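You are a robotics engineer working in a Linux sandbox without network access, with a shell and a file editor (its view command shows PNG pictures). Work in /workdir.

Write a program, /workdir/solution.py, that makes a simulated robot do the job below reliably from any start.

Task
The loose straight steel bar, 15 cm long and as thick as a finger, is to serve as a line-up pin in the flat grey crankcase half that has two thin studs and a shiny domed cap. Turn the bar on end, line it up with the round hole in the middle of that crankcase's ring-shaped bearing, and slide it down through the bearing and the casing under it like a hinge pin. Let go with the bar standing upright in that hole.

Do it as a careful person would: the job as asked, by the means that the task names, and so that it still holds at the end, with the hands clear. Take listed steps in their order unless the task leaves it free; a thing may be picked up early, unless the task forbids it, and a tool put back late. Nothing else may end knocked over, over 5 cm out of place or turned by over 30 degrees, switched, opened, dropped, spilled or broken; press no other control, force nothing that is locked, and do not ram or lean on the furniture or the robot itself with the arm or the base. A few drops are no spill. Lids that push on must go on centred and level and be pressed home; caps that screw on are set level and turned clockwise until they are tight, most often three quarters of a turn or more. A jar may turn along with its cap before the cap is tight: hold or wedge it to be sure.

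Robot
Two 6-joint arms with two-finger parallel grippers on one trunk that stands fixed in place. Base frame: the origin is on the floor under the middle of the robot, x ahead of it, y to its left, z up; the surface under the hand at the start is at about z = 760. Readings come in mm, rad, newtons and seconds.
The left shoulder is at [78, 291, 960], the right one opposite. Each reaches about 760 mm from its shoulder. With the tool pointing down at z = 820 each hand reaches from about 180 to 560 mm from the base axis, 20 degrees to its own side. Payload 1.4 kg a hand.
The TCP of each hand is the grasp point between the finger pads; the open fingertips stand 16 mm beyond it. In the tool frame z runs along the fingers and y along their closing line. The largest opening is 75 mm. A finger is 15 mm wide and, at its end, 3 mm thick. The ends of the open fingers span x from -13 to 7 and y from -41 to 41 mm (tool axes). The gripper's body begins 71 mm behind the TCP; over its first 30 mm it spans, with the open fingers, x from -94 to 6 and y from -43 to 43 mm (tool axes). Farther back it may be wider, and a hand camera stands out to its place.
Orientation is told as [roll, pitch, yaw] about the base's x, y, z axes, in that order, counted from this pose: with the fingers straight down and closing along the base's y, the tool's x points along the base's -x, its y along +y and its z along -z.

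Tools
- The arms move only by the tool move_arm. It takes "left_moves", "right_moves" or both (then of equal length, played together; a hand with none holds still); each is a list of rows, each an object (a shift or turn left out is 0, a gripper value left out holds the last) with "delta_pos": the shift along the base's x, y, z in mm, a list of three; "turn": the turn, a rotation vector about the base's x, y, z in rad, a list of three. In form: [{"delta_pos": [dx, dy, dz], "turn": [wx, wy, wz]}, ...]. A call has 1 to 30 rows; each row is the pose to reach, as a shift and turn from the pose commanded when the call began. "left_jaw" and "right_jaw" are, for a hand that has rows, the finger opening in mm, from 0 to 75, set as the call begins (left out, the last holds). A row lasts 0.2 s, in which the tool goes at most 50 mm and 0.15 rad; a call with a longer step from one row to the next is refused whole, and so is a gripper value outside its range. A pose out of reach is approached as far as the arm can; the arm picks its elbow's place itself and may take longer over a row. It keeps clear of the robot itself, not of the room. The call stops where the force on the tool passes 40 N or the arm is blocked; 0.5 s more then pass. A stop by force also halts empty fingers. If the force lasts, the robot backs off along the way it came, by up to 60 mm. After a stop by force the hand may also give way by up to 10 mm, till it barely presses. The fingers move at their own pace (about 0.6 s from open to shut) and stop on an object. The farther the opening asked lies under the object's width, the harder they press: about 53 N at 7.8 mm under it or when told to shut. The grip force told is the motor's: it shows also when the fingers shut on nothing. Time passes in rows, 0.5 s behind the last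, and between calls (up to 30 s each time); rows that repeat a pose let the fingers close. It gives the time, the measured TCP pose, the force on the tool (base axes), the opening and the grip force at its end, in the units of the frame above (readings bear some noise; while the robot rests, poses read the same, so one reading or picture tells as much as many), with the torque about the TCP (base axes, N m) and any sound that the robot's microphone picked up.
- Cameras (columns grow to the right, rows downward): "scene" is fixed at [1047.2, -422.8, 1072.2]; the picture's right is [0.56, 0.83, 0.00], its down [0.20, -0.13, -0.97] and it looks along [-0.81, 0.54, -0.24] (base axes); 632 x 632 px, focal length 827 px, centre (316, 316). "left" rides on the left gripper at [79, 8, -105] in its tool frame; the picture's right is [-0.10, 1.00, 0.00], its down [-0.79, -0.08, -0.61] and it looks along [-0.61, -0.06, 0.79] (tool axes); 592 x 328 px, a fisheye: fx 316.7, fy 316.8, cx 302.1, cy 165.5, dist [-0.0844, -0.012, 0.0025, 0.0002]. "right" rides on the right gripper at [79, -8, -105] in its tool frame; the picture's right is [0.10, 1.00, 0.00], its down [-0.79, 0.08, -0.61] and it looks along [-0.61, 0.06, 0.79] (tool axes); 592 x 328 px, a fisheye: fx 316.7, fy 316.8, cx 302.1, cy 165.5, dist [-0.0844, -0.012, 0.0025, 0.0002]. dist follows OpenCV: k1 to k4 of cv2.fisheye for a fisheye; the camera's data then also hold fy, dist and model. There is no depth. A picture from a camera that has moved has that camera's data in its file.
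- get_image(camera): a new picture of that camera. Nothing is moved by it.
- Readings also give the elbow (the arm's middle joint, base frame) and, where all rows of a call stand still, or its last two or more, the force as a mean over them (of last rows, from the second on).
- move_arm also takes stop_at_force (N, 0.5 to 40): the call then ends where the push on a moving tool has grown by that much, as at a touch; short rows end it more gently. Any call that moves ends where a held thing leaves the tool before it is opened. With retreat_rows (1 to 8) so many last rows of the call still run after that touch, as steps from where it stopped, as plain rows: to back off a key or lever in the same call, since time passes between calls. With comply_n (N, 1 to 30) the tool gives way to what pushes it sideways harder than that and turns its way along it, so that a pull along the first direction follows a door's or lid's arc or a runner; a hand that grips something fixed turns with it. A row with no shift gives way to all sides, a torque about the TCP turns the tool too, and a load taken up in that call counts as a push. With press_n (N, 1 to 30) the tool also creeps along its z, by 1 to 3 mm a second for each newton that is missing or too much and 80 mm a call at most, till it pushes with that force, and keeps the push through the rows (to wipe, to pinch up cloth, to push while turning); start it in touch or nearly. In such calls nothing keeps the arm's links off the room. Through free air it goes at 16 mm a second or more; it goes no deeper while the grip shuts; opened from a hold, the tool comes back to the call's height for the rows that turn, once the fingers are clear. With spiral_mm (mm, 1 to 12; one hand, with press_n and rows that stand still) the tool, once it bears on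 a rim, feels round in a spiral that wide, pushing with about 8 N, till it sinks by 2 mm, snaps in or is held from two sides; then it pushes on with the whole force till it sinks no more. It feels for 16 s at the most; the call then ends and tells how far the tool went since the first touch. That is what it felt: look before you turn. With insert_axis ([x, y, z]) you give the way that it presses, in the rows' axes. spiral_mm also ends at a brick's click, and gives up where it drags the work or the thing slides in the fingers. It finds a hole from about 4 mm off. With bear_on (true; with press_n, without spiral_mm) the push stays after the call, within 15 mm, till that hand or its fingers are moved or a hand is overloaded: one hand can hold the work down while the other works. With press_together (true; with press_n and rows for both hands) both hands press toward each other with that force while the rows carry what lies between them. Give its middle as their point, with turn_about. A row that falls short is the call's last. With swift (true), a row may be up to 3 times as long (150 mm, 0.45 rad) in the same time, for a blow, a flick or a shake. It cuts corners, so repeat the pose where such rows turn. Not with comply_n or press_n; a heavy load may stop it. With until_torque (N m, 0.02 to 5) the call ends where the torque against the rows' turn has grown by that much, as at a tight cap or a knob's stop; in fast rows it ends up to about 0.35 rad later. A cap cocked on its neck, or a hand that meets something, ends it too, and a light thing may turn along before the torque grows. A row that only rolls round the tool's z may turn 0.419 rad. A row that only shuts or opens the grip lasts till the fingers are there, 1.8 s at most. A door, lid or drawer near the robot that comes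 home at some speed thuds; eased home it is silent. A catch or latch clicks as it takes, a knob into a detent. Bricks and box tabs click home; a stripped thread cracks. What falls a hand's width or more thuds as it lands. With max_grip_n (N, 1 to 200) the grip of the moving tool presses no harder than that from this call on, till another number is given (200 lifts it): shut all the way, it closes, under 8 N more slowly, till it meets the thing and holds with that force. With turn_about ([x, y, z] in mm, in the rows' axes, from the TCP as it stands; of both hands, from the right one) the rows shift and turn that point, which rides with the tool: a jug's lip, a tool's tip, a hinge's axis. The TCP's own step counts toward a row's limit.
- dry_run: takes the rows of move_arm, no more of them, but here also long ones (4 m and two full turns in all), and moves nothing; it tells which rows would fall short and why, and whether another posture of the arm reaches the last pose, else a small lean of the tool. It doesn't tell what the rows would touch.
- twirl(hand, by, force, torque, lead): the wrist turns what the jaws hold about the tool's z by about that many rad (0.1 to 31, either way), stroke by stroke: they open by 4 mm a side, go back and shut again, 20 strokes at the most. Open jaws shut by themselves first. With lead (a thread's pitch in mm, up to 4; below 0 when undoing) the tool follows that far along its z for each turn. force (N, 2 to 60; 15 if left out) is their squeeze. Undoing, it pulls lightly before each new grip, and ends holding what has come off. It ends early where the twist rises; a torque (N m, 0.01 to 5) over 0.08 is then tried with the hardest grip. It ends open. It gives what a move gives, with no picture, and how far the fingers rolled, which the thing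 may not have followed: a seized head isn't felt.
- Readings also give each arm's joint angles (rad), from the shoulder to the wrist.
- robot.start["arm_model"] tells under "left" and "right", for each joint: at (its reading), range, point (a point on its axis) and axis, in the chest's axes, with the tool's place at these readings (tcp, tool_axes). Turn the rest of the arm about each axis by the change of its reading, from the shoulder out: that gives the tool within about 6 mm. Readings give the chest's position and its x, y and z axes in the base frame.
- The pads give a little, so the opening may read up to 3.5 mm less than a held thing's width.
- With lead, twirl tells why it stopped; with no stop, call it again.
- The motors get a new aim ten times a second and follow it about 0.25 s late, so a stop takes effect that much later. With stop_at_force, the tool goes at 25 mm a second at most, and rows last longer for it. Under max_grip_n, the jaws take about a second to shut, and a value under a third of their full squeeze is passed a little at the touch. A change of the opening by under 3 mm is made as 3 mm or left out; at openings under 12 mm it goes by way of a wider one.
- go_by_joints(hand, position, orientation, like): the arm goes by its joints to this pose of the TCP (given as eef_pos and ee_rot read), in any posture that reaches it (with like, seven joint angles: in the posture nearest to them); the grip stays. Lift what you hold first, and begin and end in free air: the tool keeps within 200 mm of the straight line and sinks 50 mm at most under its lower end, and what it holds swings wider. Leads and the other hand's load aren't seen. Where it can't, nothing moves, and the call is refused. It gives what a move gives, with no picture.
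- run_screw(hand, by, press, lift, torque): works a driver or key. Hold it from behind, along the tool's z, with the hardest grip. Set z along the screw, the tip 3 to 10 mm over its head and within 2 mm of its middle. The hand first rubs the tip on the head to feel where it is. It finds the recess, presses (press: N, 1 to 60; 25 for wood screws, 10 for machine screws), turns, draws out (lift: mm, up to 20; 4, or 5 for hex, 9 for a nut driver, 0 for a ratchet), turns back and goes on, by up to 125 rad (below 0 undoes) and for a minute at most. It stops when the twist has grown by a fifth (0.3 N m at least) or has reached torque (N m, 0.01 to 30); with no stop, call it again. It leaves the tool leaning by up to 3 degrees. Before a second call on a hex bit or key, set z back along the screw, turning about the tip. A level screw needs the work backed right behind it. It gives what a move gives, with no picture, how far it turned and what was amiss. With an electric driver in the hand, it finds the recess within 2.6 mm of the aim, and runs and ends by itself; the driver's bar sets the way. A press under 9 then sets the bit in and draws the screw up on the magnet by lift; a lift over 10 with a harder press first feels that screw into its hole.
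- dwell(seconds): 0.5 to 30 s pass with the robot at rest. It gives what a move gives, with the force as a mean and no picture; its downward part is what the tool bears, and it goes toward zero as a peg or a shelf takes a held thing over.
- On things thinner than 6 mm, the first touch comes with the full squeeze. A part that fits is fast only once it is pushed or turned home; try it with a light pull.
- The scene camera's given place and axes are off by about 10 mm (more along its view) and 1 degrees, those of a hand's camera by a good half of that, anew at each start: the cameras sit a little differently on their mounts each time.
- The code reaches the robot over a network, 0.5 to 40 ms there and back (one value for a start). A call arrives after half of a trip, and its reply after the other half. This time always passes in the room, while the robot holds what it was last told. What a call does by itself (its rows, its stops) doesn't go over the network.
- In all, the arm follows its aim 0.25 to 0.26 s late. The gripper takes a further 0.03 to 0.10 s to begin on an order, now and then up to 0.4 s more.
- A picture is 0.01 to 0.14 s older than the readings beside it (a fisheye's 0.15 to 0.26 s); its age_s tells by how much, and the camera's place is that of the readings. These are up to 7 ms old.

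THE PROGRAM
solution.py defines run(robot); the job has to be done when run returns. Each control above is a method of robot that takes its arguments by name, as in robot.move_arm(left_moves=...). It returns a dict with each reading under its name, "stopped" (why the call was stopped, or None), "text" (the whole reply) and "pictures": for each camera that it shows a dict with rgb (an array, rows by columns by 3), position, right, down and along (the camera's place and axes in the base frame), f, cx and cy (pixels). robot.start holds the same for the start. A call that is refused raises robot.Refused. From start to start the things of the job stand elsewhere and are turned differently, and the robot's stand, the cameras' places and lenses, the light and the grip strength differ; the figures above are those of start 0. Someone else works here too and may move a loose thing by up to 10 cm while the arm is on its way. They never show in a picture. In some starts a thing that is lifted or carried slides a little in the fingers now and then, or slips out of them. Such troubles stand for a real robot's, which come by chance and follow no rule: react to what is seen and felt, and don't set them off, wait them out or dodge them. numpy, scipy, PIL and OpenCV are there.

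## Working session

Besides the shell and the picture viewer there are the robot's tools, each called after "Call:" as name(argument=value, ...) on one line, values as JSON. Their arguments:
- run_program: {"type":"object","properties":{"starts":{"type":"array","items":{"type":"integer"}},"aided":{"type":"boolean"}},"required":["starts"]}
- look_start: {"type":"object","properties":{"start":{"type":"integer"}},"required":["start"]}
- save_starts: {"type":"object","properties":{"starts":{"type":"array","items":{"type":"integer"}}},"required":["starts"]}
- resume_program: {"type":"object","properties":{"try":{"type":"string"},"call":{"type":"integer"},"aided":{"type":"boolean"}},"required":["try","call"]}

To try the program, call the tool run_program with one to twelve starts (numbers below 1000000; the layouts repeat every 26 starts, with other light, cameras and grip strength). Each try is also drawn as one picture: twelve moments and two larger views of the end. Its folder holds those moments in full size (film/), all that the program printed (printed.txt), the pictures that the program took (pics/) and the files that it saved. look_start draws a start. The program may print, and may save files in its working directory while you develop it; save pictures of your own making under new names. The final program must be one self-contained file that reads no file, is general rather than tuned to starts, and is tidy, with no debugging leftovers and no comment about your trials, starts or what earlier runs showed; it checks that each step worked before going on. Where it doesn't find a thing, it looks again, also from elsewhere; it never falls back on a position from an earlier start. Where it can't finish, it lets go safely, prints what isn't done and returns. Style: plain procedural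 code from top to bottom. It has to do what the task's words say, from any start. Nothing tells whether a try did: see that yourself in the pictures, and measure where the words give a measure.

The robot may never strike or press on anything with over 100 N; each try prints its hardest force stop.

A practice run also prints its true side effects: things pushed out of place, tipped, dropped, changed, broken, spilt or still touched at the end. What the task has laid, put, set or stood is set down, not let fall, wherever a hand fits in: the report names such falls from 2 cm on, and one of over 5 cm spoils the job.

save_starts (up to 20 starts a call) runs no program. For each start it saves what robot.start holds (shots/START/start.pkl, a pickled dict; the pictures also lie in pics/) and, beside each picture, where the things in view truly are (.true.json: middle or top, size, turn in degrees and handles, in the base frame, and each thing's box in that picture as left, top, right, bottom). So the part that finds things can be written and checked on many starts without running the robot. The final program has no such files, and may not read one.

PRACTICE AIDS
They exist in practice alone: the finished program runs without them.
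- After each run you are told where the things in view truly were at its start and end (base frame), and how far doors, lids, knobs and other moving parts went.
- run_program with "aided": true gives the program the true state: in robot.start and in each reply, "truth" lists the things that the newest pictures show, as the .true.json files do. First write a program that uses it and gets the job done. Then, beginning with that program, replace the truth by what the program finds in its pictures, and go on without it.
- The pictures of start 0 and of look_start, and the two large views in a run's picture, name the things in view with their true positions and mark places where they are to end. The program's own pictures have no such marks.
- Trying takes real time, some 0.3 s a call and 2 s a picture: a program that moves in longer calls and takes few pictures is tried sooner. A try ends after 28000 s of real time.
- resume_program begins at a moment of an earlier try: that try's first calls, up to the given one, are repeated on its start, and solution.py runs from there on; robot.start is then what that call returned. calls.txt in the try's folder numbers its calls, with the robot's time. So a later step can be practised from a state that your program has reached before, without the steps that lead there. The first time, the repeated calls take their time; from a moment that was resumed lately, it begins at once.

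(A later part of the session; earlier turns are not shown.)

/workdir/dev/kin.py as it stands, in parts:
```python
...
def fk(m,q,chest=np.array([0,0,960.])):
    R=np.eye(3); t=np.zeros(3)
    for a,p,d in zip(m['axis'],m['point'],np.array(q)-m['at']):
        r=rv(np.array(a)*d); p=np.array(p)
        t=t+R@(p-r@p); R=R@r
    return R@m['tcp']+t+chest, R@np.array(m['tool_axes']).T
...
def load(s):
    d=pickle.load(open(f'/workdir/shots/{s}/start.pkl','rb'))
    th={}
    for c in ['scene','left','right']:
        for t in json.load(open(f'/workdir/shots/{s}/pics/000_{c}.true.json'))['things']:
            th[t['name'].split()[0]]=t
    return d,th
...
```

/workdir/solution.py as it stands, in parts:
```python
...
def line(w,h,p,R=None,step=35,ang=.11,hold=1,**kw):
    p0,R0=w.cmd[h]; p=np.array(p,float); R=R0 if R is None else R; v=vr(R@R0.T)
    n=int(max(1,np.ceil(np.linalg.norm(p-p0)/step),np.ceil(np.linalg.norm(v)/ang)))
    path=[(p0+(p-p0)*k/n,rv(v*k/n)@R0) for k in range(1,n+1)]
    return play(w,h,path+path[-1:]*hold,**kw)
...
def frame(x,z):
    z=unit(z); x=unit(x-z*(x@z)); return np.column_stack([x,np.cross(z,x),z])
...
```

View /workdir/dev/z.png

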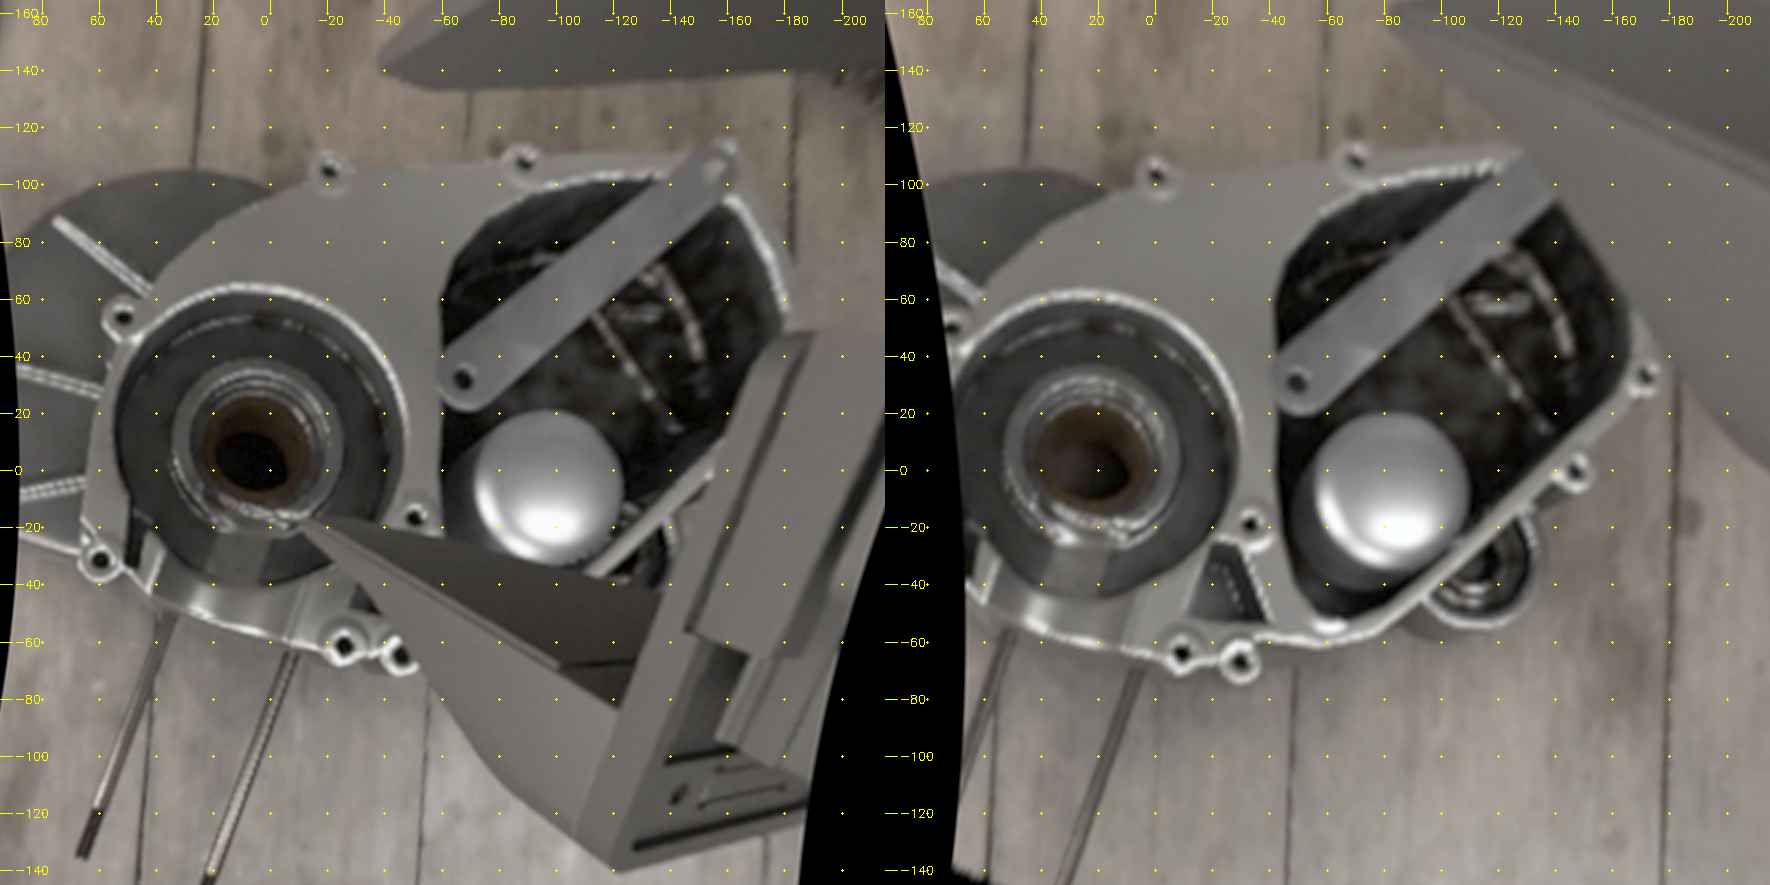

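```bash
cd /workdir; cat > dev/p1_head.py <<'E'
"""Stand the loose steel bar upright in the bearing bore of the crankcase half.

One hand takes the bar near its thin end, turns it head down and lowers it through
the bore until its flat head rests on the bench. The other hand's camera measures
the bar against the crankcase, since the arms' own readings are too coarse for that.
Lengths are in mm and angles in rad, in the base frame.
"""
from itertools import product
from types import SimpleNamespace

import cv2
import numpy as np
from scipy import ndimage
from scipy.spatial.transform import Rotation

HANDS = ("left", "right")
SIDE = {"left": 1, "right": -1}
OTHER = {"left": "right", "right": "left"}
UP = np.array([0.0, 0.0, 1.0])
TOOL_DOWN = np.diag([-1.0, 1.0, -1.0])
BENCH = 760.0

# The arms: first axis, link lengths and the TCP as seen from the wrist centre.
ARM_BASE = {hand: np.array([60.0, 300.0 * SIDE[hand], 960.0]) for hand in HANDS}
SHOULDER, UPPER_ARM, FOREARM, FOREARM_KINK, WRIST_LINK = 20.0, 264.0, 252.3, 0.2402, 74.1
WRIST_TO_TCP = np.array([44.5, 0.0, 166.3])

# The bar, measured from the flat face of its head.
BAR_LENGTH, BAR_BALANCE, BAR_GRIP = 150.0, 66.0, 120.0
BAR_AXIS = BENCH + 7.5
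GRIP_DEPTH = 11.0

E
cat > dev/p2_geom.py <<'E'

# ---------------------------------------------------------------- geometry

def unit(v):
    return v / np.linalg.norm(v, axis=-1, keepdims=True)


def level(v):
    return unit(v * [1, 1, 0])


def heading(angle):
    return np.stack([np.cos(angle), np.sin(angle), np.zeros_like(angle)], -1)


def bearing(v):
    return np.arctan2(v[..., 1], v[..., 0])


def turn(vector):
    return Rotation.from_rotvec(vector).as_matrix()


def turn_between(start, end):
    return Rotation.from_matrix(end @ start.T).as_rotvec()


def lean(axis):
    return np.arccos(np.clip(unit(axis)[2], -1, 1))


def wrist_state(hand, p, R):
    """The arm's heading, the wrist's pitch, yaw and roll, and the wrist's place in the arm's plane."""
    centre = p - R @ WRIST_TO_TCP - ARM_BASE[hand]
    swing = bearing(centre)
    local = turn(-swing * UP) @ R
    pitch = np.arctan2(local[0, 2], local[2, 2]) % (2 * np.pi)
    yaw = np.arcsin(np.clip(local[1, 2], -1, 1))
    roll = np.arctan2(local[1, 0], local[1, 1])
    out = np.hypot(centre[0], centre[1]) - SHOULDER - WRIST_LINK * np.sin(pitch)
    return np.array([swing, pitch, yaw, roll]), out, centre[2] - WRIST_LINK * np.cos(pitch)


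def wrist_rotation(angles):
    swing, pitch, yaw, roll = angles
    return turn(swing * UP) @ Rotation.from_euler("YXZ", [pitch, -yaw, roll]).as_matrix()


def slack(hand, p, R):
    """How far a pose is from the arm's limits, in rad or tenths of a metre; below 0 it is out of reach."""
    (_, pitch, yaw, roll), out, up = wrist_state(hand, p, R)
    span = np.hypot(out, up)
    bend = np.arccos(np.clip((span**2 - UPPER_ARM**2 - FOREARM**2) / (2 * UPPER_ARM * FOREARM), -1, 1))
    upper = np.arctan2(out, up) - np.arctan2(FOREARM * np.sin(bend), UPPER_ARM + FOREARM * np.cos(bend))
    flex = pitch - upper - bend - FOREARM_KINK
    return min((508 - span) / 100, (span - 170) / 100, 1.5 - abs(flex), 1.4 - abs(yaw), 2.0 - abs(roll))


def reachable(hand, p, R):
    """The pose with the fingers tipped outward as little as it takes to reach it."""
    axis = np.cross(level(p - ARM_BASE[hand]), UP)
    tipped = [turn(axis * angle) @ R for angle in np.arange(0, 0.6, 0.02)]
    return p, next((T for T in tipped if slack(hand, p, T) >= 0), R)


def grip_pose(point, to_head, back, slant):
    """The pose that holds the bar at a point, coming from `back` and slanted toward the bar's head."""
    z = unit(to_head * np.sin(slant) - back * np.cos(slant))
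    x = unit(to_head - z * (to_head @ z))
    return point - GRIP_DEPTH * z, np.column_stack([x, np.cross(z, x), z])


def camera_pose(rig, hand, place, target, above, roll=0.0):
    """The pose that puts the hand's camera at a place, the target `above` rad clear of its axis."""
    offset, mount = rig.mount[hand]
    sight = unit(target - place)
    up = turn(sight * roll) @ unit(UP - sight * sight[2])
    along = sight * np.cos(above) + up * np.sin(above)
    down = up * np.cos(above) - sight * np.sin(above)
    R = np.column_stack([np.cross(down, along), down, along]) @ mount.T
    return place - R @ offset, R


def view_pose(rig, hand, target, azimuth, elevations, distance, above):
    """The first reachable pose that looks at the target from that side, or None."""
    rolls = sorted(np.radians(np.arange(-55, 56, 5)), key=abs)
    for elevation, roll in product(np.radians(elevations), rolls):
        place = target + distance * (heading(azimuth) * np.cos(elevation) + UP * np.sin(elevation))
        pose = camera_pose(rig, hand, place, target, above, roll)
        if slack(hand, *pose) > 0.03:
            return pose
    return None

E
cat > dev/p3_motion.py <<'E'

# ---------------------------------------------------------------- moving

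def read_pose(reply, hand):
    R = Rotation.from_euler("xyz", reply[hand + "_ee_rot"]).as_matrix() @ TOOL_DOWN
    return np.array(reply[hand + "_eef_pos"], float), R


def pose(rig, hand):
    return read_pose(rig.now, hand)


def holds_bar(rig, hand):
    return 5 < rig.now[hand + "_width"] < 21 and rig.now[hand + "_gripper_force"] > 15


def follow(rig, hand, path, jaw=None):
    """Play a list of poses; tell whether all of them were played."""
    for first in range(0, len(path), 30):
        p0, R0 = rig.aim[hand]
        part = path[first:first + 30]
        order = {hand + "_moves": [{"delta_pos": (p - p0).tolist(), "turn": turn_between(R0, R).tolist()}
                                   for p, R in part]}
        if jaw is not None:
            order[hand + "_jaw"] = jaw
        rig.now = rig.robot.move_arm(**order)
        p, R = pose(rig, hand)
        astray = np.linalg.norm(p - part[-1][0]) > 35 or np.linalg.norm(turn_between(R, part[-1][1])) > 0.12
        if rig.now["stopped"] or astray:
            rig.aim[hand] = (p, R)
            return False
        rig.aim[hand] = part[-1]
    return True


def straight(rig, hand, p, R=None, step=20.0, rest=1, jaw=None):
    """A short move of the commanded pose along a straight line."""
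    p0, R0 = rig.aim[hand]
    spin = np.zeros(3) if R is None else turn_between(R0, R)
    rows = int(max(1, np.ceil(np.linalg.norm(p - p0) / step), np.ceil(np.linalg.norm(spin) / 0.08)))
    path = [(p0 + (p - p0) * t, turn(spin * t) @ R0) for t in np.arange(1, rows + 1) / rows]
    return follow(rig, hand, path + path[-1:] * rest, jaw)


def shift(rig, hand, by, **options):
    return straight(rig, hand, rig.aim[hand][0] + by, **options)


def set_jaw(rig, hand, opening):
    return follow(rig, hand, [rig.aim[hand]] * 5, opening)


def travel(rig, hand, p, R, pace=1.0, jaw=None):
    """A long move that turns the wrist the way its joints allow, easing in and out."""
    p0, R0 = rig.aim[hand]
    a0, a1 = wrist_state(hand, p0, R0)[0], wrist_state(hand, p, R)[0]
    rows = int(max(np.linalg.norm(p - p0) / 28, np.linalg.norm(a1 - a0) / 0.085) / pace) + 1
    while True:
        t = np.arange(1, rows + 1) / rows
        t = t - 0.1 * np.sin(2 * np.pi * t) / 2
        path = [reachable(hand, p0 + (p - p0) * k, wrist_rotation(a0 + (a1 - a0) * k)) for k in t]
        turns = [np.linalg.norm(turn_between(a[1], b[1])) for a, b in zip([(p0, R0)] + path, path)]
        if max(turns) < 0.14 or rows > 120:
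            break
        rows += 1 + rows // 5
    return follow(rig, hand, limit_turns(R0, path) + path[-1:] * 2, jaw)


def limit_turns(R, path):
    """The same path with further rows wherever one row would turn too far."""
    rows = []
    for p, goal in path:
        spin = turn_between(R, goal)
        parts = int(np.linalg.norm(spin) / 0.14) + 1
        rows += [(p, turn(spin * (k + 1) / parts) @ R) for k in range(parts)]
        R = goal
    return rows


def rise(rig, hand, height):
    """Lift the hand straight up to at least that height."""
    p, R = rig.aim[hand]
    return p[2] > height - 5 or travel(rig, hand, np.array([p[0], p[1], height]), R)


def park(rig, hand):
    """Take an empty hand back to its own side, out of the other one's way."""
    place = ARM_BASE[hand] + [230, 50 * SIDE[hand], -10]
    if np.linalg.norm(rig.aim[hand][0] - place) > 20:
        rise(rig, hand, BENCH + 150)
        travel(rig, hand, place, turn(0.2 * SIDE[hand] * UP) @ TOOL_DOWN, jaw=75)


def steer(rig, hand, point, goal, R=None, tolerance=2.0, tries=4):
    """Bring a point that rides with the tool to its goal by the readings, against sag and friction."""
    for attempt in range(tries):
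        p_read, R_read = pose(rig, hand)
        spin = turn_between(R_read, R) if R is not None and attempt < tries - 2 else np.zeros(3)
        miss = goal - p_read - R_read @ point
        if np.linalg.norm(miss) < tolerance and np.linalg.norm(spin) < 0.015:
            break
        p_aim, R_aim = rig.aim[hand]
        R_new = turn(spin) @ R_aim
        if not straight(rig, hand, p_aim + miss + (R_aim - R_new) @ point, R_new):
            return False
    return True


def lower(rig, hand, point, goal, clear):
    """Lower the tool until it is held up, keeping a point that rides with it over the goal.

    The steps are short below `clear` mm over the goal. Gives the height over the goal at
    which the point came to rest, or None if nothing was met or the move was cut short.
    """
    lag = 0.0
    for _ in range(40):
        p, R = pose(rig, hand)
        miss = goal - p - R @ point
        if miss[2] > 22:
            return None
        step = np.clip(-miss[2] - clear, 4, 14)
        sideways = np.clip(miss * [0.6, 0.6, 0], -3, 3) if lag < 2 else 0
        if not shift(rig, hand, sideways - step * UP, step=8, rest=0):
            return None
        p_new, R_new = pose(rig, hand)
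        height = (p_new + R_new @ point - goal)[2]
        sunk = -miss[2] - height
        lag = lag + step - sunk if sunk < 0.4 * step else 0.0
        pressed = (p_new - rig.aim[hand][0])[2]
        if lag > 5 and pressed > 7 or lag > 20:
            return height
    return None

E
cat > dev/p5_task.py <<'E'

# ---------------------------------------------------------------- planning

def pick_pose(bar, station, facing, slant, tip):
    """The pose that takes the lying bar `station` mm from its head, tipped about the bar by `tip`."""
    axis = level(bar[0] - bar[1])
    point = (bar[0] - station * axis) * [1, 1, 0] + BAR_AXIS * UP
    return grip_pose(point, facing * axis, turn(axis * tip) @ UP, slant)


def pin_pose(hand, case, slant, height):
    """The pose that holds the bar upright over the bore, its head `height` over the bench."""
    point = case.bore + (BAR_GRIP + height) * UP
    return grip_pose(point, -UP, level(ARM_BASE[hand] - case.bore), slant)


def watch_poses(rig, hand, case):
    """Two poses from which the hand's camera sees the bore from different sides."""
    own = bearing(ARM_BASE[hand] - case.bore)
    poses = [view_pose(rig, hand, case.bore + 45 * UP, own - SIDE[hand] * swing, (38, 33), 325, 0.22)
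             for swing in np.radians(np.arange(0, 51, 5))]
    poses = [each for each in poses if each is not None]
    return [poses[0], poses[-1]] if len(poses) > 5 else []


def clearance(case, p, R):
    """The least level distance of the low parts of the hand from the crankcase and its studs."""
    parts = p + np.array([[0, -30, 16], [0, 30, 16], [-45, -40, -35], [-45, 40, -35], [-94, 0, -71]]) @ R.T
    return min(case_distance(case, part) + max(0, part[2] - CASE_TOP) for part in parts)


def pick_slack(hand, case, p, R):
    return min(slack(hand, p, R), slack(hand, p + HOVER * UP, R), clearance(case, p, R) / 100)


def pin_options(rig, case):
    """The hands and slants with which the bar can be set into the bore, each with its slack."""
    options = []
    for hand in HANDS:
        if watch_poses(rig, OTHER[hand], case):
            for slant in np.radians([20, 14]):
                room = min(slack(hand, *pin_pose(hand, case, slant, height)) for height in (0, CARRY))
                if room > 0.08:
                    options.append((hand, slant, room))
    return options


def plan_pin_grip(case, options, bar, tips=(0, -0.12, 0.12)):
    """The best grip on the lying bar that also serves to set it into the bore."""
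    best = SimpleNamespace(merit=-np.inf)
    for (hand, slant, room), tip in product(options, tips):
        grip = SimpleNamespace(hand=hand, station=BAR_GRIP, facing=1, slant=slant, tip=tip)
        room = min(room, pick_slack(hand, case, *pick_pose(bar, BAR_GRIP, 1, slant, tip)), 0.25)
        grip.merit = room - 0.4 * abs(tip) - 0.3 * abs(slant - np.radians(20))
        if grip.merit > best.merit:
            best = grip
    return best


def plan_relay(case, options, bar):
    """A grip at the bar's balance point, and where to lay the bar so that it can be taken for the bore."""
    grips = []
    for hand, facing, slant, tip in product(HANDS, (1, -1), (0, -0.2, 0.2, -0.4), (0, -0.15, 0.15, -0.3, 0.3)):
        room = pick_slack(hand, case, *pick_pose(bar, BAR_BALANCE, facing, slant, tip))
        merit = min(room, 0.15) - 0.15 * abs(slant) - 0.3 * abs(tip)
        if room > 0:
            grips.append(SimpleNamespace(hand=hand, station=BAR_BALANCE, facing=facing, slant=slant, tip=tip,
                                         merit=merit))
    grips = sorted(grips, key=lambda grip: -grip.merit)[:8]
    middle = bar.mean(0)
    nearest = min(middle[0], case.bore[0] - 290)
    spots = []
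    for x, y, angle in product(np.arange(0, 121, 40), np.arange(-100, 261, 40), np.radians(np.arange(0, 360, 20))):
        centre = np.array([max(nearest, 320) + x, y, BAR_AXIS])
        spot = centre + np.outer([0.5, -0.5], heading(angle)) * BAR_LENGTH
        if case_distance(case, centre) > 105 and spot[:, 0].min() > nearest - 45:
            merit = plan_pin_grip(case, options, spot, tips=(0,)).merit
            if merit > 0.08:
                spots.append((merit - np.linalg.norm(centre - middle) / 2000, spot))
    best = (-np.inf, None, None)
    for (merit, spot), grip in product(sorted(spots, key=lambda each: -each[0])[:150], grips):
        if merit + grip.merit > best[0]:
            if pick_slack(grip.hand, case, *pick_pose(spot, grip.station, grip.facing, grip.slant, grip.tip)) > 0.04:
                best = (merit + grip.merit, grip, spot)
    return best[1:]


# ---------------------------------------------------------------- the steps of the job

def take(rig, case, grip, bar):
    """Come over the bar, look at it again, set the fingertips on the bench round it and lift it."""
    hand = grip.hand
    how = (grip.station, grip.facing, grip.slant, grip.tip)
    park(rig, OTHER[hand])
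    p, R = pick_pose(bar, *how)
    rise(rig, hand, BENCH + 130)
    if not travel(rig, hand, p + 115 * UP, R, jaw=55):
        return False
    for _ in range(4):
        if not travel(rig, hand, p + HOVER * UP, R):
            return False
        steer(rig, hand, np.zeros(3), p + HOVER * UP, tolerance=4, tries=1)
        bar = track_bar(rig, hand, bar)
        if bar is None:
            return False
        p, R = pick_pose(bar, *how)
        if pick_slack(hand, case, p, R) < -0.06:
            return False
        p_read, R_read = pose(rig, hand)
        if np.linalg.norm((p - p_read)[:2]) < 12 and np.linalg.norm(turn_between(R_read, R)) < 0.12:
            break
    else:
        return False
    steer(rig, hand, np.zeros(3), p + 28 * UP, R, tries=3)
    rest = lower(rig, hand, np.zeros(3), p, clear=10)
    if rest is None or rest > 12:
        shift(rig, hand, 50 * UP)
        return False
    set_jaw(rig, hand, 0)
    if holds_bar(rig, hand):
        shift(rig, hand, 50 * UP, step=12)
    if not holds_bar(rig, hand):
        set_jaw(rig, hand, 45)
        shift(rig, hand, 30 * UP)
        return False
    return True


def lay_down(rig, hand, p, R):
    """Lay the held bar on the bench with the hand at that pose, and let go."""
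    start, R_start = rig.aim[hand]
    a0, a1 = wrist_state(hand, start, R_start)[0], wrist_state(hand, p, R)[0]
    over = p + 38 * UP
    carried = travel(rig, hand, over, wrist_rotation(np.r_[a1[:3], a0[3]]), pace=0.8)
    if carried and holds_bar(rig, hand) and travel(rig, hand, over, R) and holds_bar(rig, hand):
        lower(rig, hand, np.zeros(3), p, clear=10)
    set_jaw(rig, hand, 40)
    shift(rig, hand, 60 * UP)


def set_in_bore(rig, case, grip):
    """Turn the held bar on end, line it up, slide it down the bore and let go. Tell whether that was done."""
    hand, watcher = grip.hand, OTHER[grip.hand]
    p, R = pin_pose(hand, case, grip.slant, CARRY)
    back = level(ARM_BASE[hand] - case.bore)
    held = (case.bore + np.outer([CARRY, CARRY + BAR_LENGTH], UP) - p) @ R
    views = watch_poses(rig, watcher, case)
    for move in (lambda: rise(rig, hand, BENCH + 100), lambda: travel(rig, hand, p + 210 * back + 10 * UP, R, 0.8)):
        if not (move() and holds_bar(rig, hand)):
            return False
    for view in views:
        travel(rig, watcher, *view, jaw=75)
        look(rig, watcher)
    views.reverse()
    if not (travel(rig, hand, p + 10 * UP, R, 0.6) and holds_bar(rig, hand)):
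        return False
    for _ in range(5):
        ends = measure_bar(rig, watcher, views, case, pose(rig, hand)[0] + held @ pose(rig, hand)[1].T)
        if not holds_bar(rig, hand):
            return False
        p, R = pose(rig, hand)
        held = (ends - p) @ R
        off, tilt = np.linalg.norm((ends[0] - case.bore)[:2]), lean(ends[1] - ends[0])
        print(f"over the bore: {off:.1f} mm off its middle, leaning {np.degrees(tilt):.1f} degrees")
        upright = turn(np.cross(unit(ends[1] - ends[0]), UP)) @ R
        steer(rig, hand, held[0], case.bore + 68 * UP, upright)
        if off < 8 and tilt < 0.06:
            break
    rest = lower(rig, hand, held[0], case.bore, clear=8)
    print('rest', rest)
    if not holds_bar(rig, hand):
        return False
    ends = measure_bar(rig, watcher, views, case, pose(rig, hand)[0] + held @ pose(rig, hand)[1].T)
    set_jaw(rig, hand, 55)
    shift(rig, hand, 80 * back + 35 * UP, step=15)
    park(rig, hand)
    ends = measure_bar(rig, watcher, views, case, case.bore + np.outer([0, BAR_LENGTH], UP))
    park(rig, watcher)
    return True


def start_rig(robot):
    """The program's record of the robot: last readings, commanded poses and the cameras' mounts."""
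    rig = SimpleNamespace(robot=robot, now=robot.start, aim={}, mount={})
    for hand in HANDS:
        p, R = rig.aim[hand] = read_pose(robot.start, hand)
        camera = robot.start["pictures"][hand]
        axes = np.column_stack([camera["right"], camera["down"], camera["along"]])
        rig.mount[hand] = (R.T @ (camera["position"] - p), Rotation.from_matrix(R.T @ axes).as_matrix())
    return rig


def run(robot):
    rig = start_rig(robot)
    case = find_case(rig)
    options = pin_options(rig, case)
    for _ in range(8):
        bar = find_bar(rig, case)
        grip = plan_pin_grip(case, options, bar)
        print(grip)
        if grip.merit > 0.03:
            if take(rig, case, grip, bar):
                if set_in_bore(rig, case, grip):
                    return
                set_jaw(rig, grip.hand, 75)
        else:
            grip, spot = plan_relay(case, options, bar)
            print(grip, spot)
            if take(rig, case, grip, bar):
                lay_down(rig, grip.hand, *pick_pose(spot, grip.station, grip.facing, grip.slant, grip.tip))
E
cat > dev/p4_aided.py <<'E'
CASE_TOP=818.; HOVER=55.; CARRY=80.
CASE_HULL=np.array([(-178,15),(-165,68),(-30,105),(40,110),(95,60),(105,-20),(110,-165),(30,-205),(-60,-150),(-75,-50)],np.float32)
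def case_distance(case, point):
    local=turn(-case.yaw*UP)@(point-case.bore)
    return -cv2.pointPolygonTest(CASE_HULL,(float(local[0]),float(local[1])),True)
def look(rig, camera):
    r=rig.robot.get_image(camera=camera); rig.truth=r.get('truth'); return r['pictures'][camera]
def thing(T,name):
    for t in T:
        if t['name'].startswith(name): return t
def true_bar(rig,cam):
    look(rig,cam); t=thing(rig.truth,'ext')
    if t is None: look(rig,'scene'); t=thing(rig.truth,'ext')
    return np.array(t['centre'])-np.outer([75,-75],heading(np.radians(t['yaw'])))
def find_case(rig):
    hand='right'
    park(rig,'left')
    travel(rig,hand,*view_pose(rig,hand,np.array([650.,-100,810]),np.radians(190),(50,45,40),390,0.24))
    look(rig,hand); t=thing(rig.truth,'domed')
    return SimpleNamespace(bore=np.array(t['centre'])*[1,1,0]+[5,105,760],yaw=0.)
def find_bar(rig,case):
    bar=true_bar(rig,'scene'); c=bar.mean(0)
    hand='left' if c[1]>-20 else 'right'
    park(rig,OTHER[hand]); rise(rig,hand,BENCH+130)
    travel(rig,hand,*view_pose(rig,hand,c,bearing(ARM_BASE[hand]-c),(62,56,50,44,38),280,0.17),jaw=75)
    return true_bar(rig,hand)
def track_bar(rig,hand,bar):
    new=true_bar(rig,hand)
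    return new if np.abs(new-bar).max()<30 else None
def measure_bar(rig,watcher,views,case,ends):
    for i,v in enumerate(views):
        if i: travel(rig,watcher,*v)
        look(rig,watcher)
    views.reverse()
    t=thing(rig.truth,'ext'); print('expected',ends.round(1).tolist())
    return ends+np.array(t['centre'])-ends.mean(0)
E
cat > dev/tail.py <<'E'


import pickle as _pickle, time as _time
np.set_printoptions(precision=3, suppress=True, linewidth=170)
_run = run
class _Spy:
    def __init__(s, robot):
        s.r = robot; s.start = robot.start; s.Refused = robot.Refused; s.n = 0; s.last = robot.start
    def move_arm(s, **kw):
        r = s.last = s.r.move_arm(**kw)
        for h in HANDS:
            if h + '_moves' in kw:
                m = kw[h + '_moves']
                print(f"  | {r['t']:.1f} {h[0]} {len(m)} d{np.round(m[-1]['delta_pos'],1).tolist()} {np.degrees(np.linalg.norm(m[-1]['turn'])):.1f} p{r[h+'_eef_pos']} F{r[h+'_ft_force']} w{r[h+'_width']} {r[h+'_gripper_force']}", r['stopped'] or '', [l for l in r['text'].split('\n') if 'sound' in l or 'short' in l or 'heard' in l] or '')
        return r
    def get_image(s, camera):
        import sys
        r = s.r.get_image(camera=camera); s.n += 1
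        f = sys._getframe(); chain = []
        while f: chain.append(f.f_code.co_name); f = f.f_back
        _pickle.dump({'reply': r, 'last': {k: v for k, v in s.last.items() if k != 'pictures'}, 'cam': camera, 'chain': chain}, open(f'shot_{s.n:02d}_{camera}.pkl', 'wb'))
        t = [t for t in r.get('truth') or [] if t['name'].startswith('ext')]
        print(f'  # shot {s.n} {camera} {chain[2:4]}', [(x['centre'], x['yaw'], x['tilt'], x['foot_top_z']) for x in t])
        return r
    def __getattr__(s, k): return getattr(s.r, k)
def run(robot):
    t = _time.process_time()
    _run(_Spy(robot))
    print('cpu', round(_time.process_time() - t))
E
cd dev; cat p1_head.py p2_geom.py p3_motion.py p4_aided.py p5_task.py > aided.py; cat aided.py tail.py > ../solution.py; python3 - <<'E'
import kin, time
from aided import *
np.set_printoptions(precision=2,suppress=True,linewidth=170)
for s in range(26):
    d,th=kin.load(s)
    rig=start_rig(SimpleNamespace(start=d))
    if s==0:
        for k in range(3):
            p,R=kin.fk(d['arm_model']['left'],np.array(d['arm_model']['left']['at'])+np.random.uniform(-.6,.6,7)*[1,1,0,1,1,1,1])
            print(np.abs(wrist_rotation(wrist_state('left',p,R)[0])-R).max())
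    bore=np.array(th['stator']['top'])*[1,1,0]+[0,0,760] if 'stator' in th else np.array(th['gear']['centre'])*[1,1,0]+[-23,-257,760]
    case=SimpleNamespace(bore=bore,yaw=0.)
    t=th['extension']; bar=np.array(t['centre'])-np.outer([75,-75],heading(np.radians(t['yaw'])))
    t0=time.time(); o=pin_options(rig,case); g=plan_pin_grip(case,o,bar)
    f=lambda g: {k:(round(v,2) if isinstance(v,float) else v) for k,v in vars(g).items()}
    print(s,bore[:2],[(h[0],round(r,2)) for h,sl,r in o],g.hand,round(g.merit,2),round(g.slant,2),g.tip,end=' ')
    if g.merit<.03:
        g,spot=plan_relay(case,o,bar); print('RELAY',g and (g.hand,g.slant,g.tip,round(g.merit,2)),None if spot is None else (bar.mean(0)[:2],spot.mean(0)[:2],round(np.degrees(bearing(spot[0]-spot[1]))),plan_pin_grip(case,o,spot).hand),end=' ')
    print(round(time.time()-t0,1))
E
```

```text
3.968028381229338e-05
3.845083859371767e-05
4.58944336292344e-05
0 [657.  -7.] [('l', np.float64(0.59)), ('l', np.float64(0.77)), ('r', np.float64(0.65)), ('r', np.float64(0.83))] right 0.25 0.35 0 0.0
1 [657. -57.] [('l', np.float64(0.36)), ('l', np.float64(0.54)), ('r', np.float64(0.85)), ('r', np.float64(0.84))] left 0.25 0.35 0 0.0
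2 [ 607. -107.] [('l', np.float64(0.49)), ('l', np.float64(0.67)), ('r', np.float64(0.88)), ('r', np.float64(0.67))] right -0.7 0.24 -0.12 RELAY ('left', 0, 0, 0.15) (array([461., 104.]), array([440., 100.]), 40, 'left') 0.3
3 [657. -57.] [('l', np.float64(0.36)), ('l', np.float64(0.54)), ('r', np.float64(0.85)), ('r', np.float64(0.84))] left 0.22 0.24 0 0.0
4 [607. -57.] [('l', np.float64(0.76)), ('l', np.float64(0.86)), ('r', np.float64(0.92)), ('r', np.float64(0.71))] right -0.25 0.24 0.12 RELAY ('left', 0, 0, 0.15) (array([287., 124.]), array([320., 140.]), 40, 'left') 0.3
5 [607. -57.] [('l', np.float64(0.76)), ('l', np.float64(0.86)), ('r', np.float64(0.92)), ('r', np.float64(0.71))] left 0.25 0.35 0 0.0
6 [707.  -7.] [('l', np.float64(0.16)), ('l', np.float64(0.33)), ('r', np.float64(0.22)), ('r', np.float64(0.39))] left -0.53 0.35 0 RELAY ('left', 0, 0, 0.15) (array([434., 237.]), array([417., 220.]), 60, 'left') 0.3
7 [657. -57.] [('l', np.float64(0.36)), ('l', np.float64(0.54)), ('r', np.float64(0.85)), ('r', np.float64(0.84))] right -0.03 0.24 0.12 RELAY ('left', 0, 0, 0.15) (array([396.,  58.]), array([367.,  60.]), 60, 'left') 0.3
8 [657. -57.] [('l', np.float64(0.36)), ('l', np.float64(0.54)), ('r', np.float64(0.85)), ('r', np.float64(0.84))] left 0.25 0.35 0 0.0
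9 [ 607. -107.] [('l', np.float64(0.49)), ('l', np.float64(0.67)), ('r', np.float64(0.88)), ('r', np.float64(0.67))] left 0.25 0.35 0 0.0
10 [ 657. -107.] [('l', np.float64(0.1)), ('l', np.float64(0.27)), ('r', np.float64(1.0)), ('r', np.float64(0.79))] left 0.2 0.24 0 0.0
11 [ 707. -107.] [('r', np.float64(0.55)), ('r', np.float64(0.73))] right -0.65 0.35 0 RELAY ('right', -0.2, 0, 0.12) (array([405.,  46.]), array([405.,  60.]), 120, 'right') 0.2
12 [657. -57.] [('l', np.float64(0.36)), ('l', np.float64(0.54)), ('r', np.float64(0.85)), ('r', np.float64(0.84))] left 0.25 0.35 0 0.0
13 [657. -57.] [('l', np.float64(0.36)), ('l', np.float64(0.54)), ('r', np.float64(0.85)), ('r', np.float64(0.84))] left -0.09 0.24 -0.12 RELAY ('left', 0, 0, 0.15) (array([429.,  29.]), array([367.,  20.]), 120, 'right') 0.3
14 [607.  -7.] [('l', np.float64(1.0)), ('l', np.float64(0.79)), ('r', np.float64(0.98)), ('r', np.float64(0.77))] left 0.25 0.35 0 0.0
15 [ 707. -107.] [('r', np.float64(0.55)), ('r', np.float64(0.73))] right -0.41 0.35 0 RELAY ('right', -0.4, 0, 0.09) (array([417.,  72.]), array([417.,  60.]), 120, 'right') 0.2
16 [657. -57.] [('l', np.float64(0.36)), ('l', np.float64(0.54)), ('r', np.float64(0.85)), ('r', np.float64(0.84))] right -0.2 0.24 0.12 RELAY ('left', 0, 0, 0.15) (array([351., 155.]), array([351., 140.]), 60, 'left') 0.3
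17 [707.  -7.] [('l', np.float64(0.16)), ('l', np.float64(0.33)), ('r', np.float64(0.22)), ('r', np.float64(0.39))] left -0.06 0.35 0 RELAY ('left', -0.2, 0, 0.12) (array([538., 271.]), array([537., 260.]), 60, 'left') 0.3
18 [ 707. -107.] [('r', np.float64(0.55)), ('r', np.float64(0.73))] right 0.02 0.24 0.12 RELAY ('right', 0, 0.15, 0.1) (array([428.,  59.]), array([417., -20.]), 120, 'right') 0.2
19 [ 607. -107.] [('l', np.float64(0.49)), ('l', np.float64(0.67)), ('r', np.float64(0.88)), ('r', np.float64(0.67))] left 0.22 0.24 0 0.0
20 [607. -57.] [('l', np.float64(0.76)), ('l', np.float64(0.86)), ('r', np.float64(0.92)), ('r', np.float64(0.71))] left 0.25 0.35 0 0.0
21 [657. -57.] [('l', np.float64(0.36)), ('l', np.float64(0.54)), ('r', np.float64(0.85)), ('r', np.float64(0.84))] left -0.44 0.35 0 RELAY ('left', -0.2, 0, 0.12) (array([516., 152.]), array([487., 140.]), 60, 'left') 0.2
22 [607. -57.] [('l', np.float64(0.76)), ('l', np.float64(0.86)), ('r', np.float64(0.92)), ('r', np.float64(0.71))] right 0.22 0.24 0 0.0
23 [707.  -7.] [('l', np.float64(0.16)), ('l', np.float64(0.33)), ('r', np.float64(0.22)), ('r', np.float64(0.39))] left -1.31 0.24 0.12 RELAY ('left', -0.4, 0, 0.09) (array([577., 166.]), array([497., 180.]), 60, 'left') 0.3
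24 [607.  -7.] [('l', np.float64(1.0)), ('l', np.float64(0.79)), ('r', np.float64(0.98)), ('r', np.float64(0.77))] left 0.13 0.35 0 0.0
25 [657. -57.] [('l', np.float64(0.36)), ('l', np.float64(0.54)), ('r', np.float64(0.85)), ('r', np.float64(0.84))] left -1.12 0.24 0.12 RELAY ('left', -0.2, 0, 0.12) (array([540., 147.]), array([487., 140.]), 60, 'left') 0.2
```

Call:
run_program(starts=[0,1,2,4,6,10,11,13,17,18,22,23], aided=true)

```text
start 0: the program ran to its end; ended at 114 s after 69 calls; force stops 0; side effects: none; picture: runs/008_start0/film.png
truly, at the start (base frame, mm): extension bar middle [360.0, 18.0, 769.0], turned 149.0 degrees; stator seat on the outer side of the flywheel side top [657.0, -7.0, 777.0], turned -90.0 degrees; domed hub cap middle [652.0, -112.0, 798.0], turned -90.0 degrees; gear cluster middle [680.0, 250.0, 805.0], turned -90.0 degrees
truly, at the end (base frame, mm): extension bar middle [659.0, -5.0, 835.0], turned -165.0 degrees; stator seat on the outer side of the flywheel side top [657.0, -7.0, 777.0], turned -90.0 degrees; gear cluster middle [680.0, 250.0, 805.0], turned -90.0 degrees
truly, parts that move: selector wheel turns from -36 (shut) to 36 (open) degrees: 0 at the start, 0 to 0 on the way, 0 at the end; roller lever turns from 0 (shut) to 18 (open) degrees: 0.1 at the start, 0.1 to 0.1 on the way, 0.1 at the end; lever roller turns from 0 (shut) to 360 (open) degrees: 0.1 at the start, 0.1 to 0.1 on the way, 0.1 at the end
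 70.0, 89, [827.0, 978.0])]
expected [[657.1, -7.2, 827.7], [657.5, -6.8, 977.7]]
over the bore: 2.3 mm off its middle, leaning 0.2 degrees
  | 80.8 r 2 d[-1.1, 1.9, -0.0] 0.2 p[653.2, -3.3, 954.9] F[2.2, -0.5, 0.2] w10.2 53.2  
  | 81.7 r 2 d[-1.2, -0.6, -2.5] 0.5 p[653.4, -3.2, 955.0] F[-0.7, 0.1, -0.5] w10.2 52.8  
  | 82.6 r 2 d[-2.4, -1.6, -2.6] 0.0 p[650.2, -5.2, 946.8] F[3.0, 1.5, 0.9] w10.2 53.2  
  | 83.5 r 2 d[2.2, 1.1, 5.6] 0.0 p[650.7, -4.9, 948.2] F[-3.5, -2.6, -2.3] w10.2 52.5  
  | 84.5 r 2 d[1.2, 0.5, -14.0] 0.0 p[653.3, -3.5, 949.7] F[-1.3, -0.8, 0.0] w10.2 53.3  
  | 85.4 r 2 d[0.0, 0.0, -14.0] 0.0 p[654.1, -2.7, 935.1] F[1.8, 0.2, 0.9] w10.2 53.0  
  | 86.3 r 2 d[-1.9, -1.3, -14.0] 0.0 p[651.6, -4.1, 920.8] F[1.1, 0.2, 0.5] w10.2 52.8  
  | 87.2 r 2 d[-0.4, -0.4, -14.0] 0.0 p[652.5, -3.6, 906.7] F[0.4, -0.2, 0.5] w10.2 52.7  
  | 88.1 r 2 d[-0.9, -0.7, -14.0] 0.0 p[651.3, -4.1, 894.0] F[0.5, -0.1, 0.8] w10.2 52.8  
  | 88.8 r 1 d[-0.2, -0.4, -4.0] 0.0 p[651.0, -4.3, 889.4] F[-0.2, 0.3, 2.0] w10.2 52.7  
  | 89.5 r 1 d[-0.0, -0.3, -4.0] 0.0 p[651.1, -5.8, 886.2] F[1.3, 0.2, 2.3] w10.2 52.2  
  | 90.2 r 1 d[-0.2, 0.5, -4.0] 0.0 p[651.0, -4.2, 883.8] F[-0.3, -0.1, 2.5] w10.2 53.1  
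  | 91.0 r 1 d[-0.5, -0.6, -4.0] 0.0 p[651.6, -4.6, 883.7] F[3.8, 2.1, 0.8] w10.2 53.0  
  | 91.7 r 1 d[0.0, 0.0, -4.0] 0.0 p[652.6, -3.1, 883.1] F[-1.9, -1.1, 4.5] w10.2 53.1  
rest -1.0970926352492825
  # shot 14 left ['measure_bar', 'set_in_bore'] [([659.0, -5.0, 835.0], -179.0, 92, [760.0, 910.0])]
  | 96.2 l 20 d[-77.3, -70.6, 3.1] 72.2 p[535.8, 56.9, 940.9] F[7.0, -2.4, 0.8] w75.0 0.0  
  # shot 15 left ['measure_bar', 'set_in_bore'] [([660.0, -5.0, 835.0], -178.0, 92, [760.0, 910.0])]
expected [[661.7, -3.7, 758.9], [656.8, -6.7, 908.8]]
  | 98.1 r 5 d[0.0, 0.0, 0.0] 0.0 p[653.6, -2.7, 884.8] F[-2.0, -1.8, 2.5] w54.5 0.1  
  | 100.0 r 7 d[-71.8, -35.2, 35.0] 0.0 p[581.6, -45.0, 894.4] F[6.5, 2.5, -3.3] w54.5 0.0  
  | 104.4 r 19 d[-290.7, -311.4, 39.4] 80.1 p[289.0, -349.6, 948.2] F[-2.8, 2.0, -2.2] w74.5 0.0  
  # shot 16 left ['measure_bar', 'set_in_bore'] [([659.0, -5.0, 835.0], -165.0, 92, [759.0, 910.0])]
  | 108.9 l 20 d[77.3, 70.6, -3.1] 72.2 p[610.3, 125.5, 939.5] F[-4.3, 0.7, -2.2] w75.0 0.1  
  # shot 17 left ['measure_bar', 'set_in_bore'] [([659.0, -5.0, 835.0], -165.0, 92, [759.0, 910.0])]
expected [[657.0, -7.0, 760.0], [657.0, -7.0, 910.0]]
  | 114.3 l 24 d[-322.1, 223.9, 5.2] 110.5 p[292.0, 348.9, 949.7] F[3.4, -0.5, -0.1] w75.0 0.1  
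cpu 1

start 1: the program ran to its end; ended at 134 s after 91 calls; force stops 0; side effects: none; picture: runs/008_start1/film.png
truly, at the start (base frame, mm): extension bar middle [438.0, 223.0, 769.0], turned 85.0 degrees; stator seat on the outer side of the flywheel side top [657.0, -57.0, 777.0], turned -90.0 degrees; gear cluster middle [680.0, 200.0, 805.0], turned -90.0 degrees; domed hub cap middle [652.0, -162.0, 798.0], turned -90.0 degrees
truly, at the end (base frame, mm): extension bar middle [507.0, -49.0, 798.0], turned -94.0 degrees; cylinder head middle [400.0, 700.0, 782.0], turned -70.0 degrees; domed hub cap middle [652.0, -162.0, 798.0], turned -90.0 degrees; gear cluster middle [680.0, 200.0, 805.0], turned -90.0 degrees
truly, parts that move: selector wheel turns from -36 (shut) to 36 (open) degrees: 0 at the start, 0 to 0 on the way, 0 at the end; roller lever turns from 0 (shut) to 18 (open) degrees: 0.1 at the start, 0.1 to 0.1 on the way, 0.1 at the end
0, -2.5] 68.1 p[601.7, -184.2, 950.9] F[0.4, 1.8, 1.5] w75.0 0.0  
  # shot 17 right ['measure_bar', 'set_in_bore'] [([640.0, -82.0, 901.0], -56.0, 89, [825.0, 976.0])]
expected [[660.3, -50.2, 826.2], [659.9, -51.6, 976.2]]
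over the bore: 29.5 mm off its middle, leaning 0.6 degrees
  | 104.0 l 3 d[17.1, 25.5, 2.0] 0.6 p[642.8, -59.1, 950.1] F[-3.5, 1.9, -0.4] w10.2 60.5  
  # shot 18 right ['measure_bar', 'set_in_bore'] [([651.0, -66.0, 898.0], -38.0, 90, [823.0, 974.0])]
  | 108.4 r 19 d[-71.6, 77.0, 2.5] 68.1 p[521.9, -115.0, 937.5] F[5.6, 0.4, 0.9] w75.0 0.1  
  # shot 19 right ['measure_bar', 'set_in_bore'] [([659.0, -51.0, 898.0], -40.0, 90, [823.0, 974.0])]
expected [[651.7, -61.6, 823.1], [652.8, -62.1, 973.1]]
over the bore: 6.4 mm off its middle, leaning 0.5 degrees
  | 109.4 l 2 d[-2.4, -5.9, 4.9] 0.5 p[649.3, -48.8, 950.8] F[1.1, 3.3, 0.5] w10.2 60.4  
  | 110.3 l 2 d[-2.5, -5.9, 4.4] 0.5 p[649.5, -48.2, 951.4] F[1.5, 2.9, -0.8] w10.2 59.6  
  | 111.2 l 2 d[-2.2, -7.8, 3.9] 0.0 p[650.3, -49.3, 950.8] F[-4.8, 8.5, -2.5] w10.2 59.9  
  | 112.2 l 2 d[-2.1, -8.1, 4.5] 0.0 p[651.3, -50.3, 952.9] F[-9.7, 13.8, -2.8] w10.2 60.2  
  | 113.1 l 2 d[-1.6, -3.0, -14.0] 0.0 p[651.6, -51.5, 952.6] F[-2.9, 9.0, -1.2] w10.2 59.9  ['left hand out of reach, approached as far as the arm can: row 2 (row 2: the arm would meet the other arm; short by 9.0 mm and 0.0 rad)']
rest 65.2575551429236
  # shot 20 right ['measure_bar', 'set_in_bore'] [([663.0, -50.0, 899.0], -61.0, 89, [823.0, 975.0])]
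  | 117.5 r 19 d[71.6, -77.0, -2.5] 68.1 p[601.9, -183.7, 951.0] F[-6.9, -0.4, -2.0] w75.0 0.1  
  # shot 21 right ['measure_bar', 'set_in_bore'] [([644.0, -83.0, 898.0], -45.0, 90, [823.0, 974.0])]
expected [[660.3, -50.3, 825.3], [662.2, -53.9, 975.2]]
  | 119.4 l 5 d[0.0, 0.0, 0.0] 0.0 p[637.9, -85.2, 965.1] F[-0.1, 1.1, -0.7] w54.6 0.1  
  | 121.4 l 7 d[-68.7, 41.1, 35.0] 0.0 p[570.7, -45.5, 993.1] F[4.3, -2.7, -0.1] w54.6 0.0  
  | 125.9 l 20 d[-279.2, 394.1, -50.1] 80.6 p[292.3, 348.1, 954.8] F[-0.2, -0.5, 0.8] w74.4 0.0  
  # shot 22 right ['measure_bar', 'set_in_bore'] [([507.0, -49.0, 798.0], -94.0, 22, [784.0, 812.0])]
  | 130.3 r 19 d[-71.6, 77.0, 2.5] 68.1 p[531.2, -107.8, 942.8] F[7.8, 2.5, 1.1] w75.0 0.1  
  # shot 23 right ['measure_bar', 'set_in_bore'] [([507.0, -49.0, 798.0], -94.0, 22, [784.0, 812.0])]
expected [[657.0, -57.0, 760.0], [657.0, -57.0, 910.0]]
  | 133.8 r 15 d[-240.4, -242.5, 1.1] 38.6 p[292.6, -351.3, 949.3] F[3.9, -0.2, 0.6] w75.0 0.2  
cpu 1

start 2: the program ran to its end; ended at 171 s after 121 calls; force stops 0; side effects: none; picture: runs/008_start2/film.png
truly, at the start (base frame, mm): extension bar middle [461.0, 104.0, 769.0], turned -37.0 degrees; stator seat on the outer side of the flywheel side top [607.0, -107.0, 777.0], turned -90.0 degrees; domed hub cap middle [602.0, -212.0, 798.0], turned -90.0 degrees; gear cluster middle [630.0, 150.0, 805.0], turned -90.0 degrees; flywheel side crankcase middle [580.0, -150.0, 789.0], turned -90.0 degrees; steel strap middle [677.0, -219.0, 819.0], turned -45.0 degrees
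truly, at the end (base frame, mm): extension bar middle [606.0, -111.0, 835.0], turned -141.0 degrees; stator seat on the outer side of the flywheel side top [607.0, -107.0, 777.0], turned -90.0 degrees; domed hub cap middle [602.0, -212.0, 798.0], turned -90.0 degrees; gear cluster middle [630.0, 150.0, 805.0], turned -90.0 degrees; steel strap middle [677.0, -219.0, 819.0], turned -45.0 degrees; flywheel side crankcase middle [580.0, -150.0, 789.0], turned -90.0 degrees
truly, parts that move: lever roller turns from 0 (shut) to 360 (open) degrees: 0.1 at the start, 0.1 to 0.1 on the way, 0.1 at the end; roller lever turns from 0 (shut) to 18 (open) degrees: 0.1 at the start, 0.1 to 0.1 on the way, 0.1 at the end; selector wheel turns from -36 (shut) to 36 (open) degrees: 0 at the start, 0 to 0 on the way, 0 at the end
 2 d[0.5, -1.8, 10.9] 0.6 p[601.7, -103.2, 944.4] F[-2.8, 3.1, -3.5] w10.1 54.0  
  | 139.5 l 2 d[1.1, -0.6, 9.6] 0.6 p[603.9, -105.3, 955.6] F[-0.5, 1.4, -3.3] w10.1 53.5  
  | 140.4 l 2 d[-1.6, 2.3, -1.6] 0.0 p[603.2, -104.5, 958.7] F[6.6, -4.8, -1.2] w10.1 54.1  
  | 141.4 l 2 d[-1.3, 1.8, -4.7] 0.0 p[600.7, -102.2, 953.8] F[6.8, -4.3, -1.0] w10.1 53.6  
  | 142.3 l 2 d[1.0, -0.6, -14.0] 0.0 p[602.6, -103.7, 955.2] F[2.7, -1.7, 0.1] w10.1 54.6  
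  | 143.2 l 2 d[0.0, 0.0, -14.0] 0.0 p[601.7, -102.7, 947.2] F[1.2, -1.0, 2.3] w10.1 54.1  
  | 144.2 l 2 d[-1.4, 1.1, -14.0] 0.0 p[599.0, -102.3, 932.5] F[-2.4, 3.1, 0.6] w10.1 54.2  
  | 145.1 l 2 d[0.3, 0.8, -14.0] 0.0 p[600.3, -101.6, 917.5] F[-0.2, -0.1, 1.4] w10.1 54.5  
  | 146.0 l 2 d[-0.5, 0.4, -14.0] 0.0 p[600.7, -100.9, 903.6] F[0.4, -0.6, 0.3] w10.1 53.8  
  | 147.0 l 2 d[-0.8, 0.0, -9.8] 0.0 p[599.7, -101.0, 893.5] F[-0.1, 0.2, 1.1] w10.1 53.8  
  | 147.7 l 1 d[-0.2, 0.1, -4.0] 0.0 p[599.8, -101.6, 889.9] F[0.1, -0.1, 1.2] w10.1 54.0  
  | 148.4 l 1 d[-0.4, 0.5, -4.0] 0.0 p[598.6, -100.5, 885.7] F[0.0, -1.1, 2.3] w10.1 53.7  
  | 149.2 l 1 d[0.5, -0.2, -4.0] 0.0 p[600.1, -100.6, 885.1] F[-2.5, 2.4, 0.6] w10.1 54.6  
  | 149.9 l 1 d[0.0, 0.0, -4.0] 0.0 p[600.9, -102.2, 885.1] F[-4.3, 3.2, 2.8] w10.1 54.3  
  | 150.7 l 1 d[0.0, 0.0, -4.0] 0.0 p[601.7, -102.5, 884.7] F[-2.1, 1.1, 2.3] w10.1 54.0  
rest -0.7581349155245789
  # shot 20 right ['measure_bar', 'set_in_bore'] [([608.0, -107.0, 835.0], 99.0, 89, [760.0, 911.0])]
  | 154.7 r 17 d[-77.8, 82.2, 0.2] 53.2 p[478.4, -151.5, 945.0] F[5.4, 1.7, 1.6] w74.9 0.0  
  # shot 21 right ['measure_bar', 'set_in_bore'] [([608.0, -107.0, 835.0], 99.0, 89, [760.0, 911.0])]
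expected [[612.2, -110.7, 759.2], [604.7, -104.8, 908.9]]
  | 156.4 l 5 d[0.0, 0.0, 0.0] 0.0 p[602.0, -102.8, 881.6] F[-2.7, 2.0, 1.3] w55.3 0.3  
  | 158.3 l 7 d[-64.2, 47.8, 35.0] 0.0 p[536.7, -54.6, 905.4] F[4.7, -3.2, -1.3] w55.3 0.0  
  | 163.1 l 21 d[-246.9, 404.1, 39.0] 85.8 p[289.2, 348.2, 950.3] F[-2.7, -2.3, -1.3] w74.9 0.0  
  # shot 22 right ['measure_bar', 'set_in_bore'] [([606.0, -111.0, 835.0], -141.0, 92, [759.0, 910.0])]
  | 167.1 r 17 d[77.8, -82.2, -0.2] 53.2 p[555.1, -232.1, 952.0] F[-5.9, -0.2, -1.9] w74.9 0.0  
  # shot 23 right ['measure_bar', 'set_in_bore'] [([606.0, -111.0, 835.0], -141.0, 92, [759.0, 910.0])]
expected [[607.0, -107.0, 760.0], [607.0, -107.0, 910.0]]
  | 170.8 r 16 d[-265.7, -116.3, 1.3] 83.0 p[294.7, -347.2, 949.1] F[3.4, -1.3, 0.9] w74.9 0.0  
cpu 1

start 4: the program ran to its end; ended at 133 s after 98 calls; force stops 0; side effects: none; picture: runs/008_start4/film.png
truly, at the start (base frame, mm): extension bar middle [287.0, 124.0, 769.0], turned 128.0 degrees; stator seat on the outer side of the flywheel side top [607.0, -57.0, 777.0], turned -90.0 degrees; domed hub cap middle [602.0, -162.0, 798.0], turned -90.0 degrees; flywheel side crankcase middle [580.0, -100.0, 789.0], turned -90.0 degrees; steel strap middle [677.0, -169.0, 819.0], turned -45.0 degrees; gear cluster middle [630.0, 200.0, 805.0], turned -90.0 degrees
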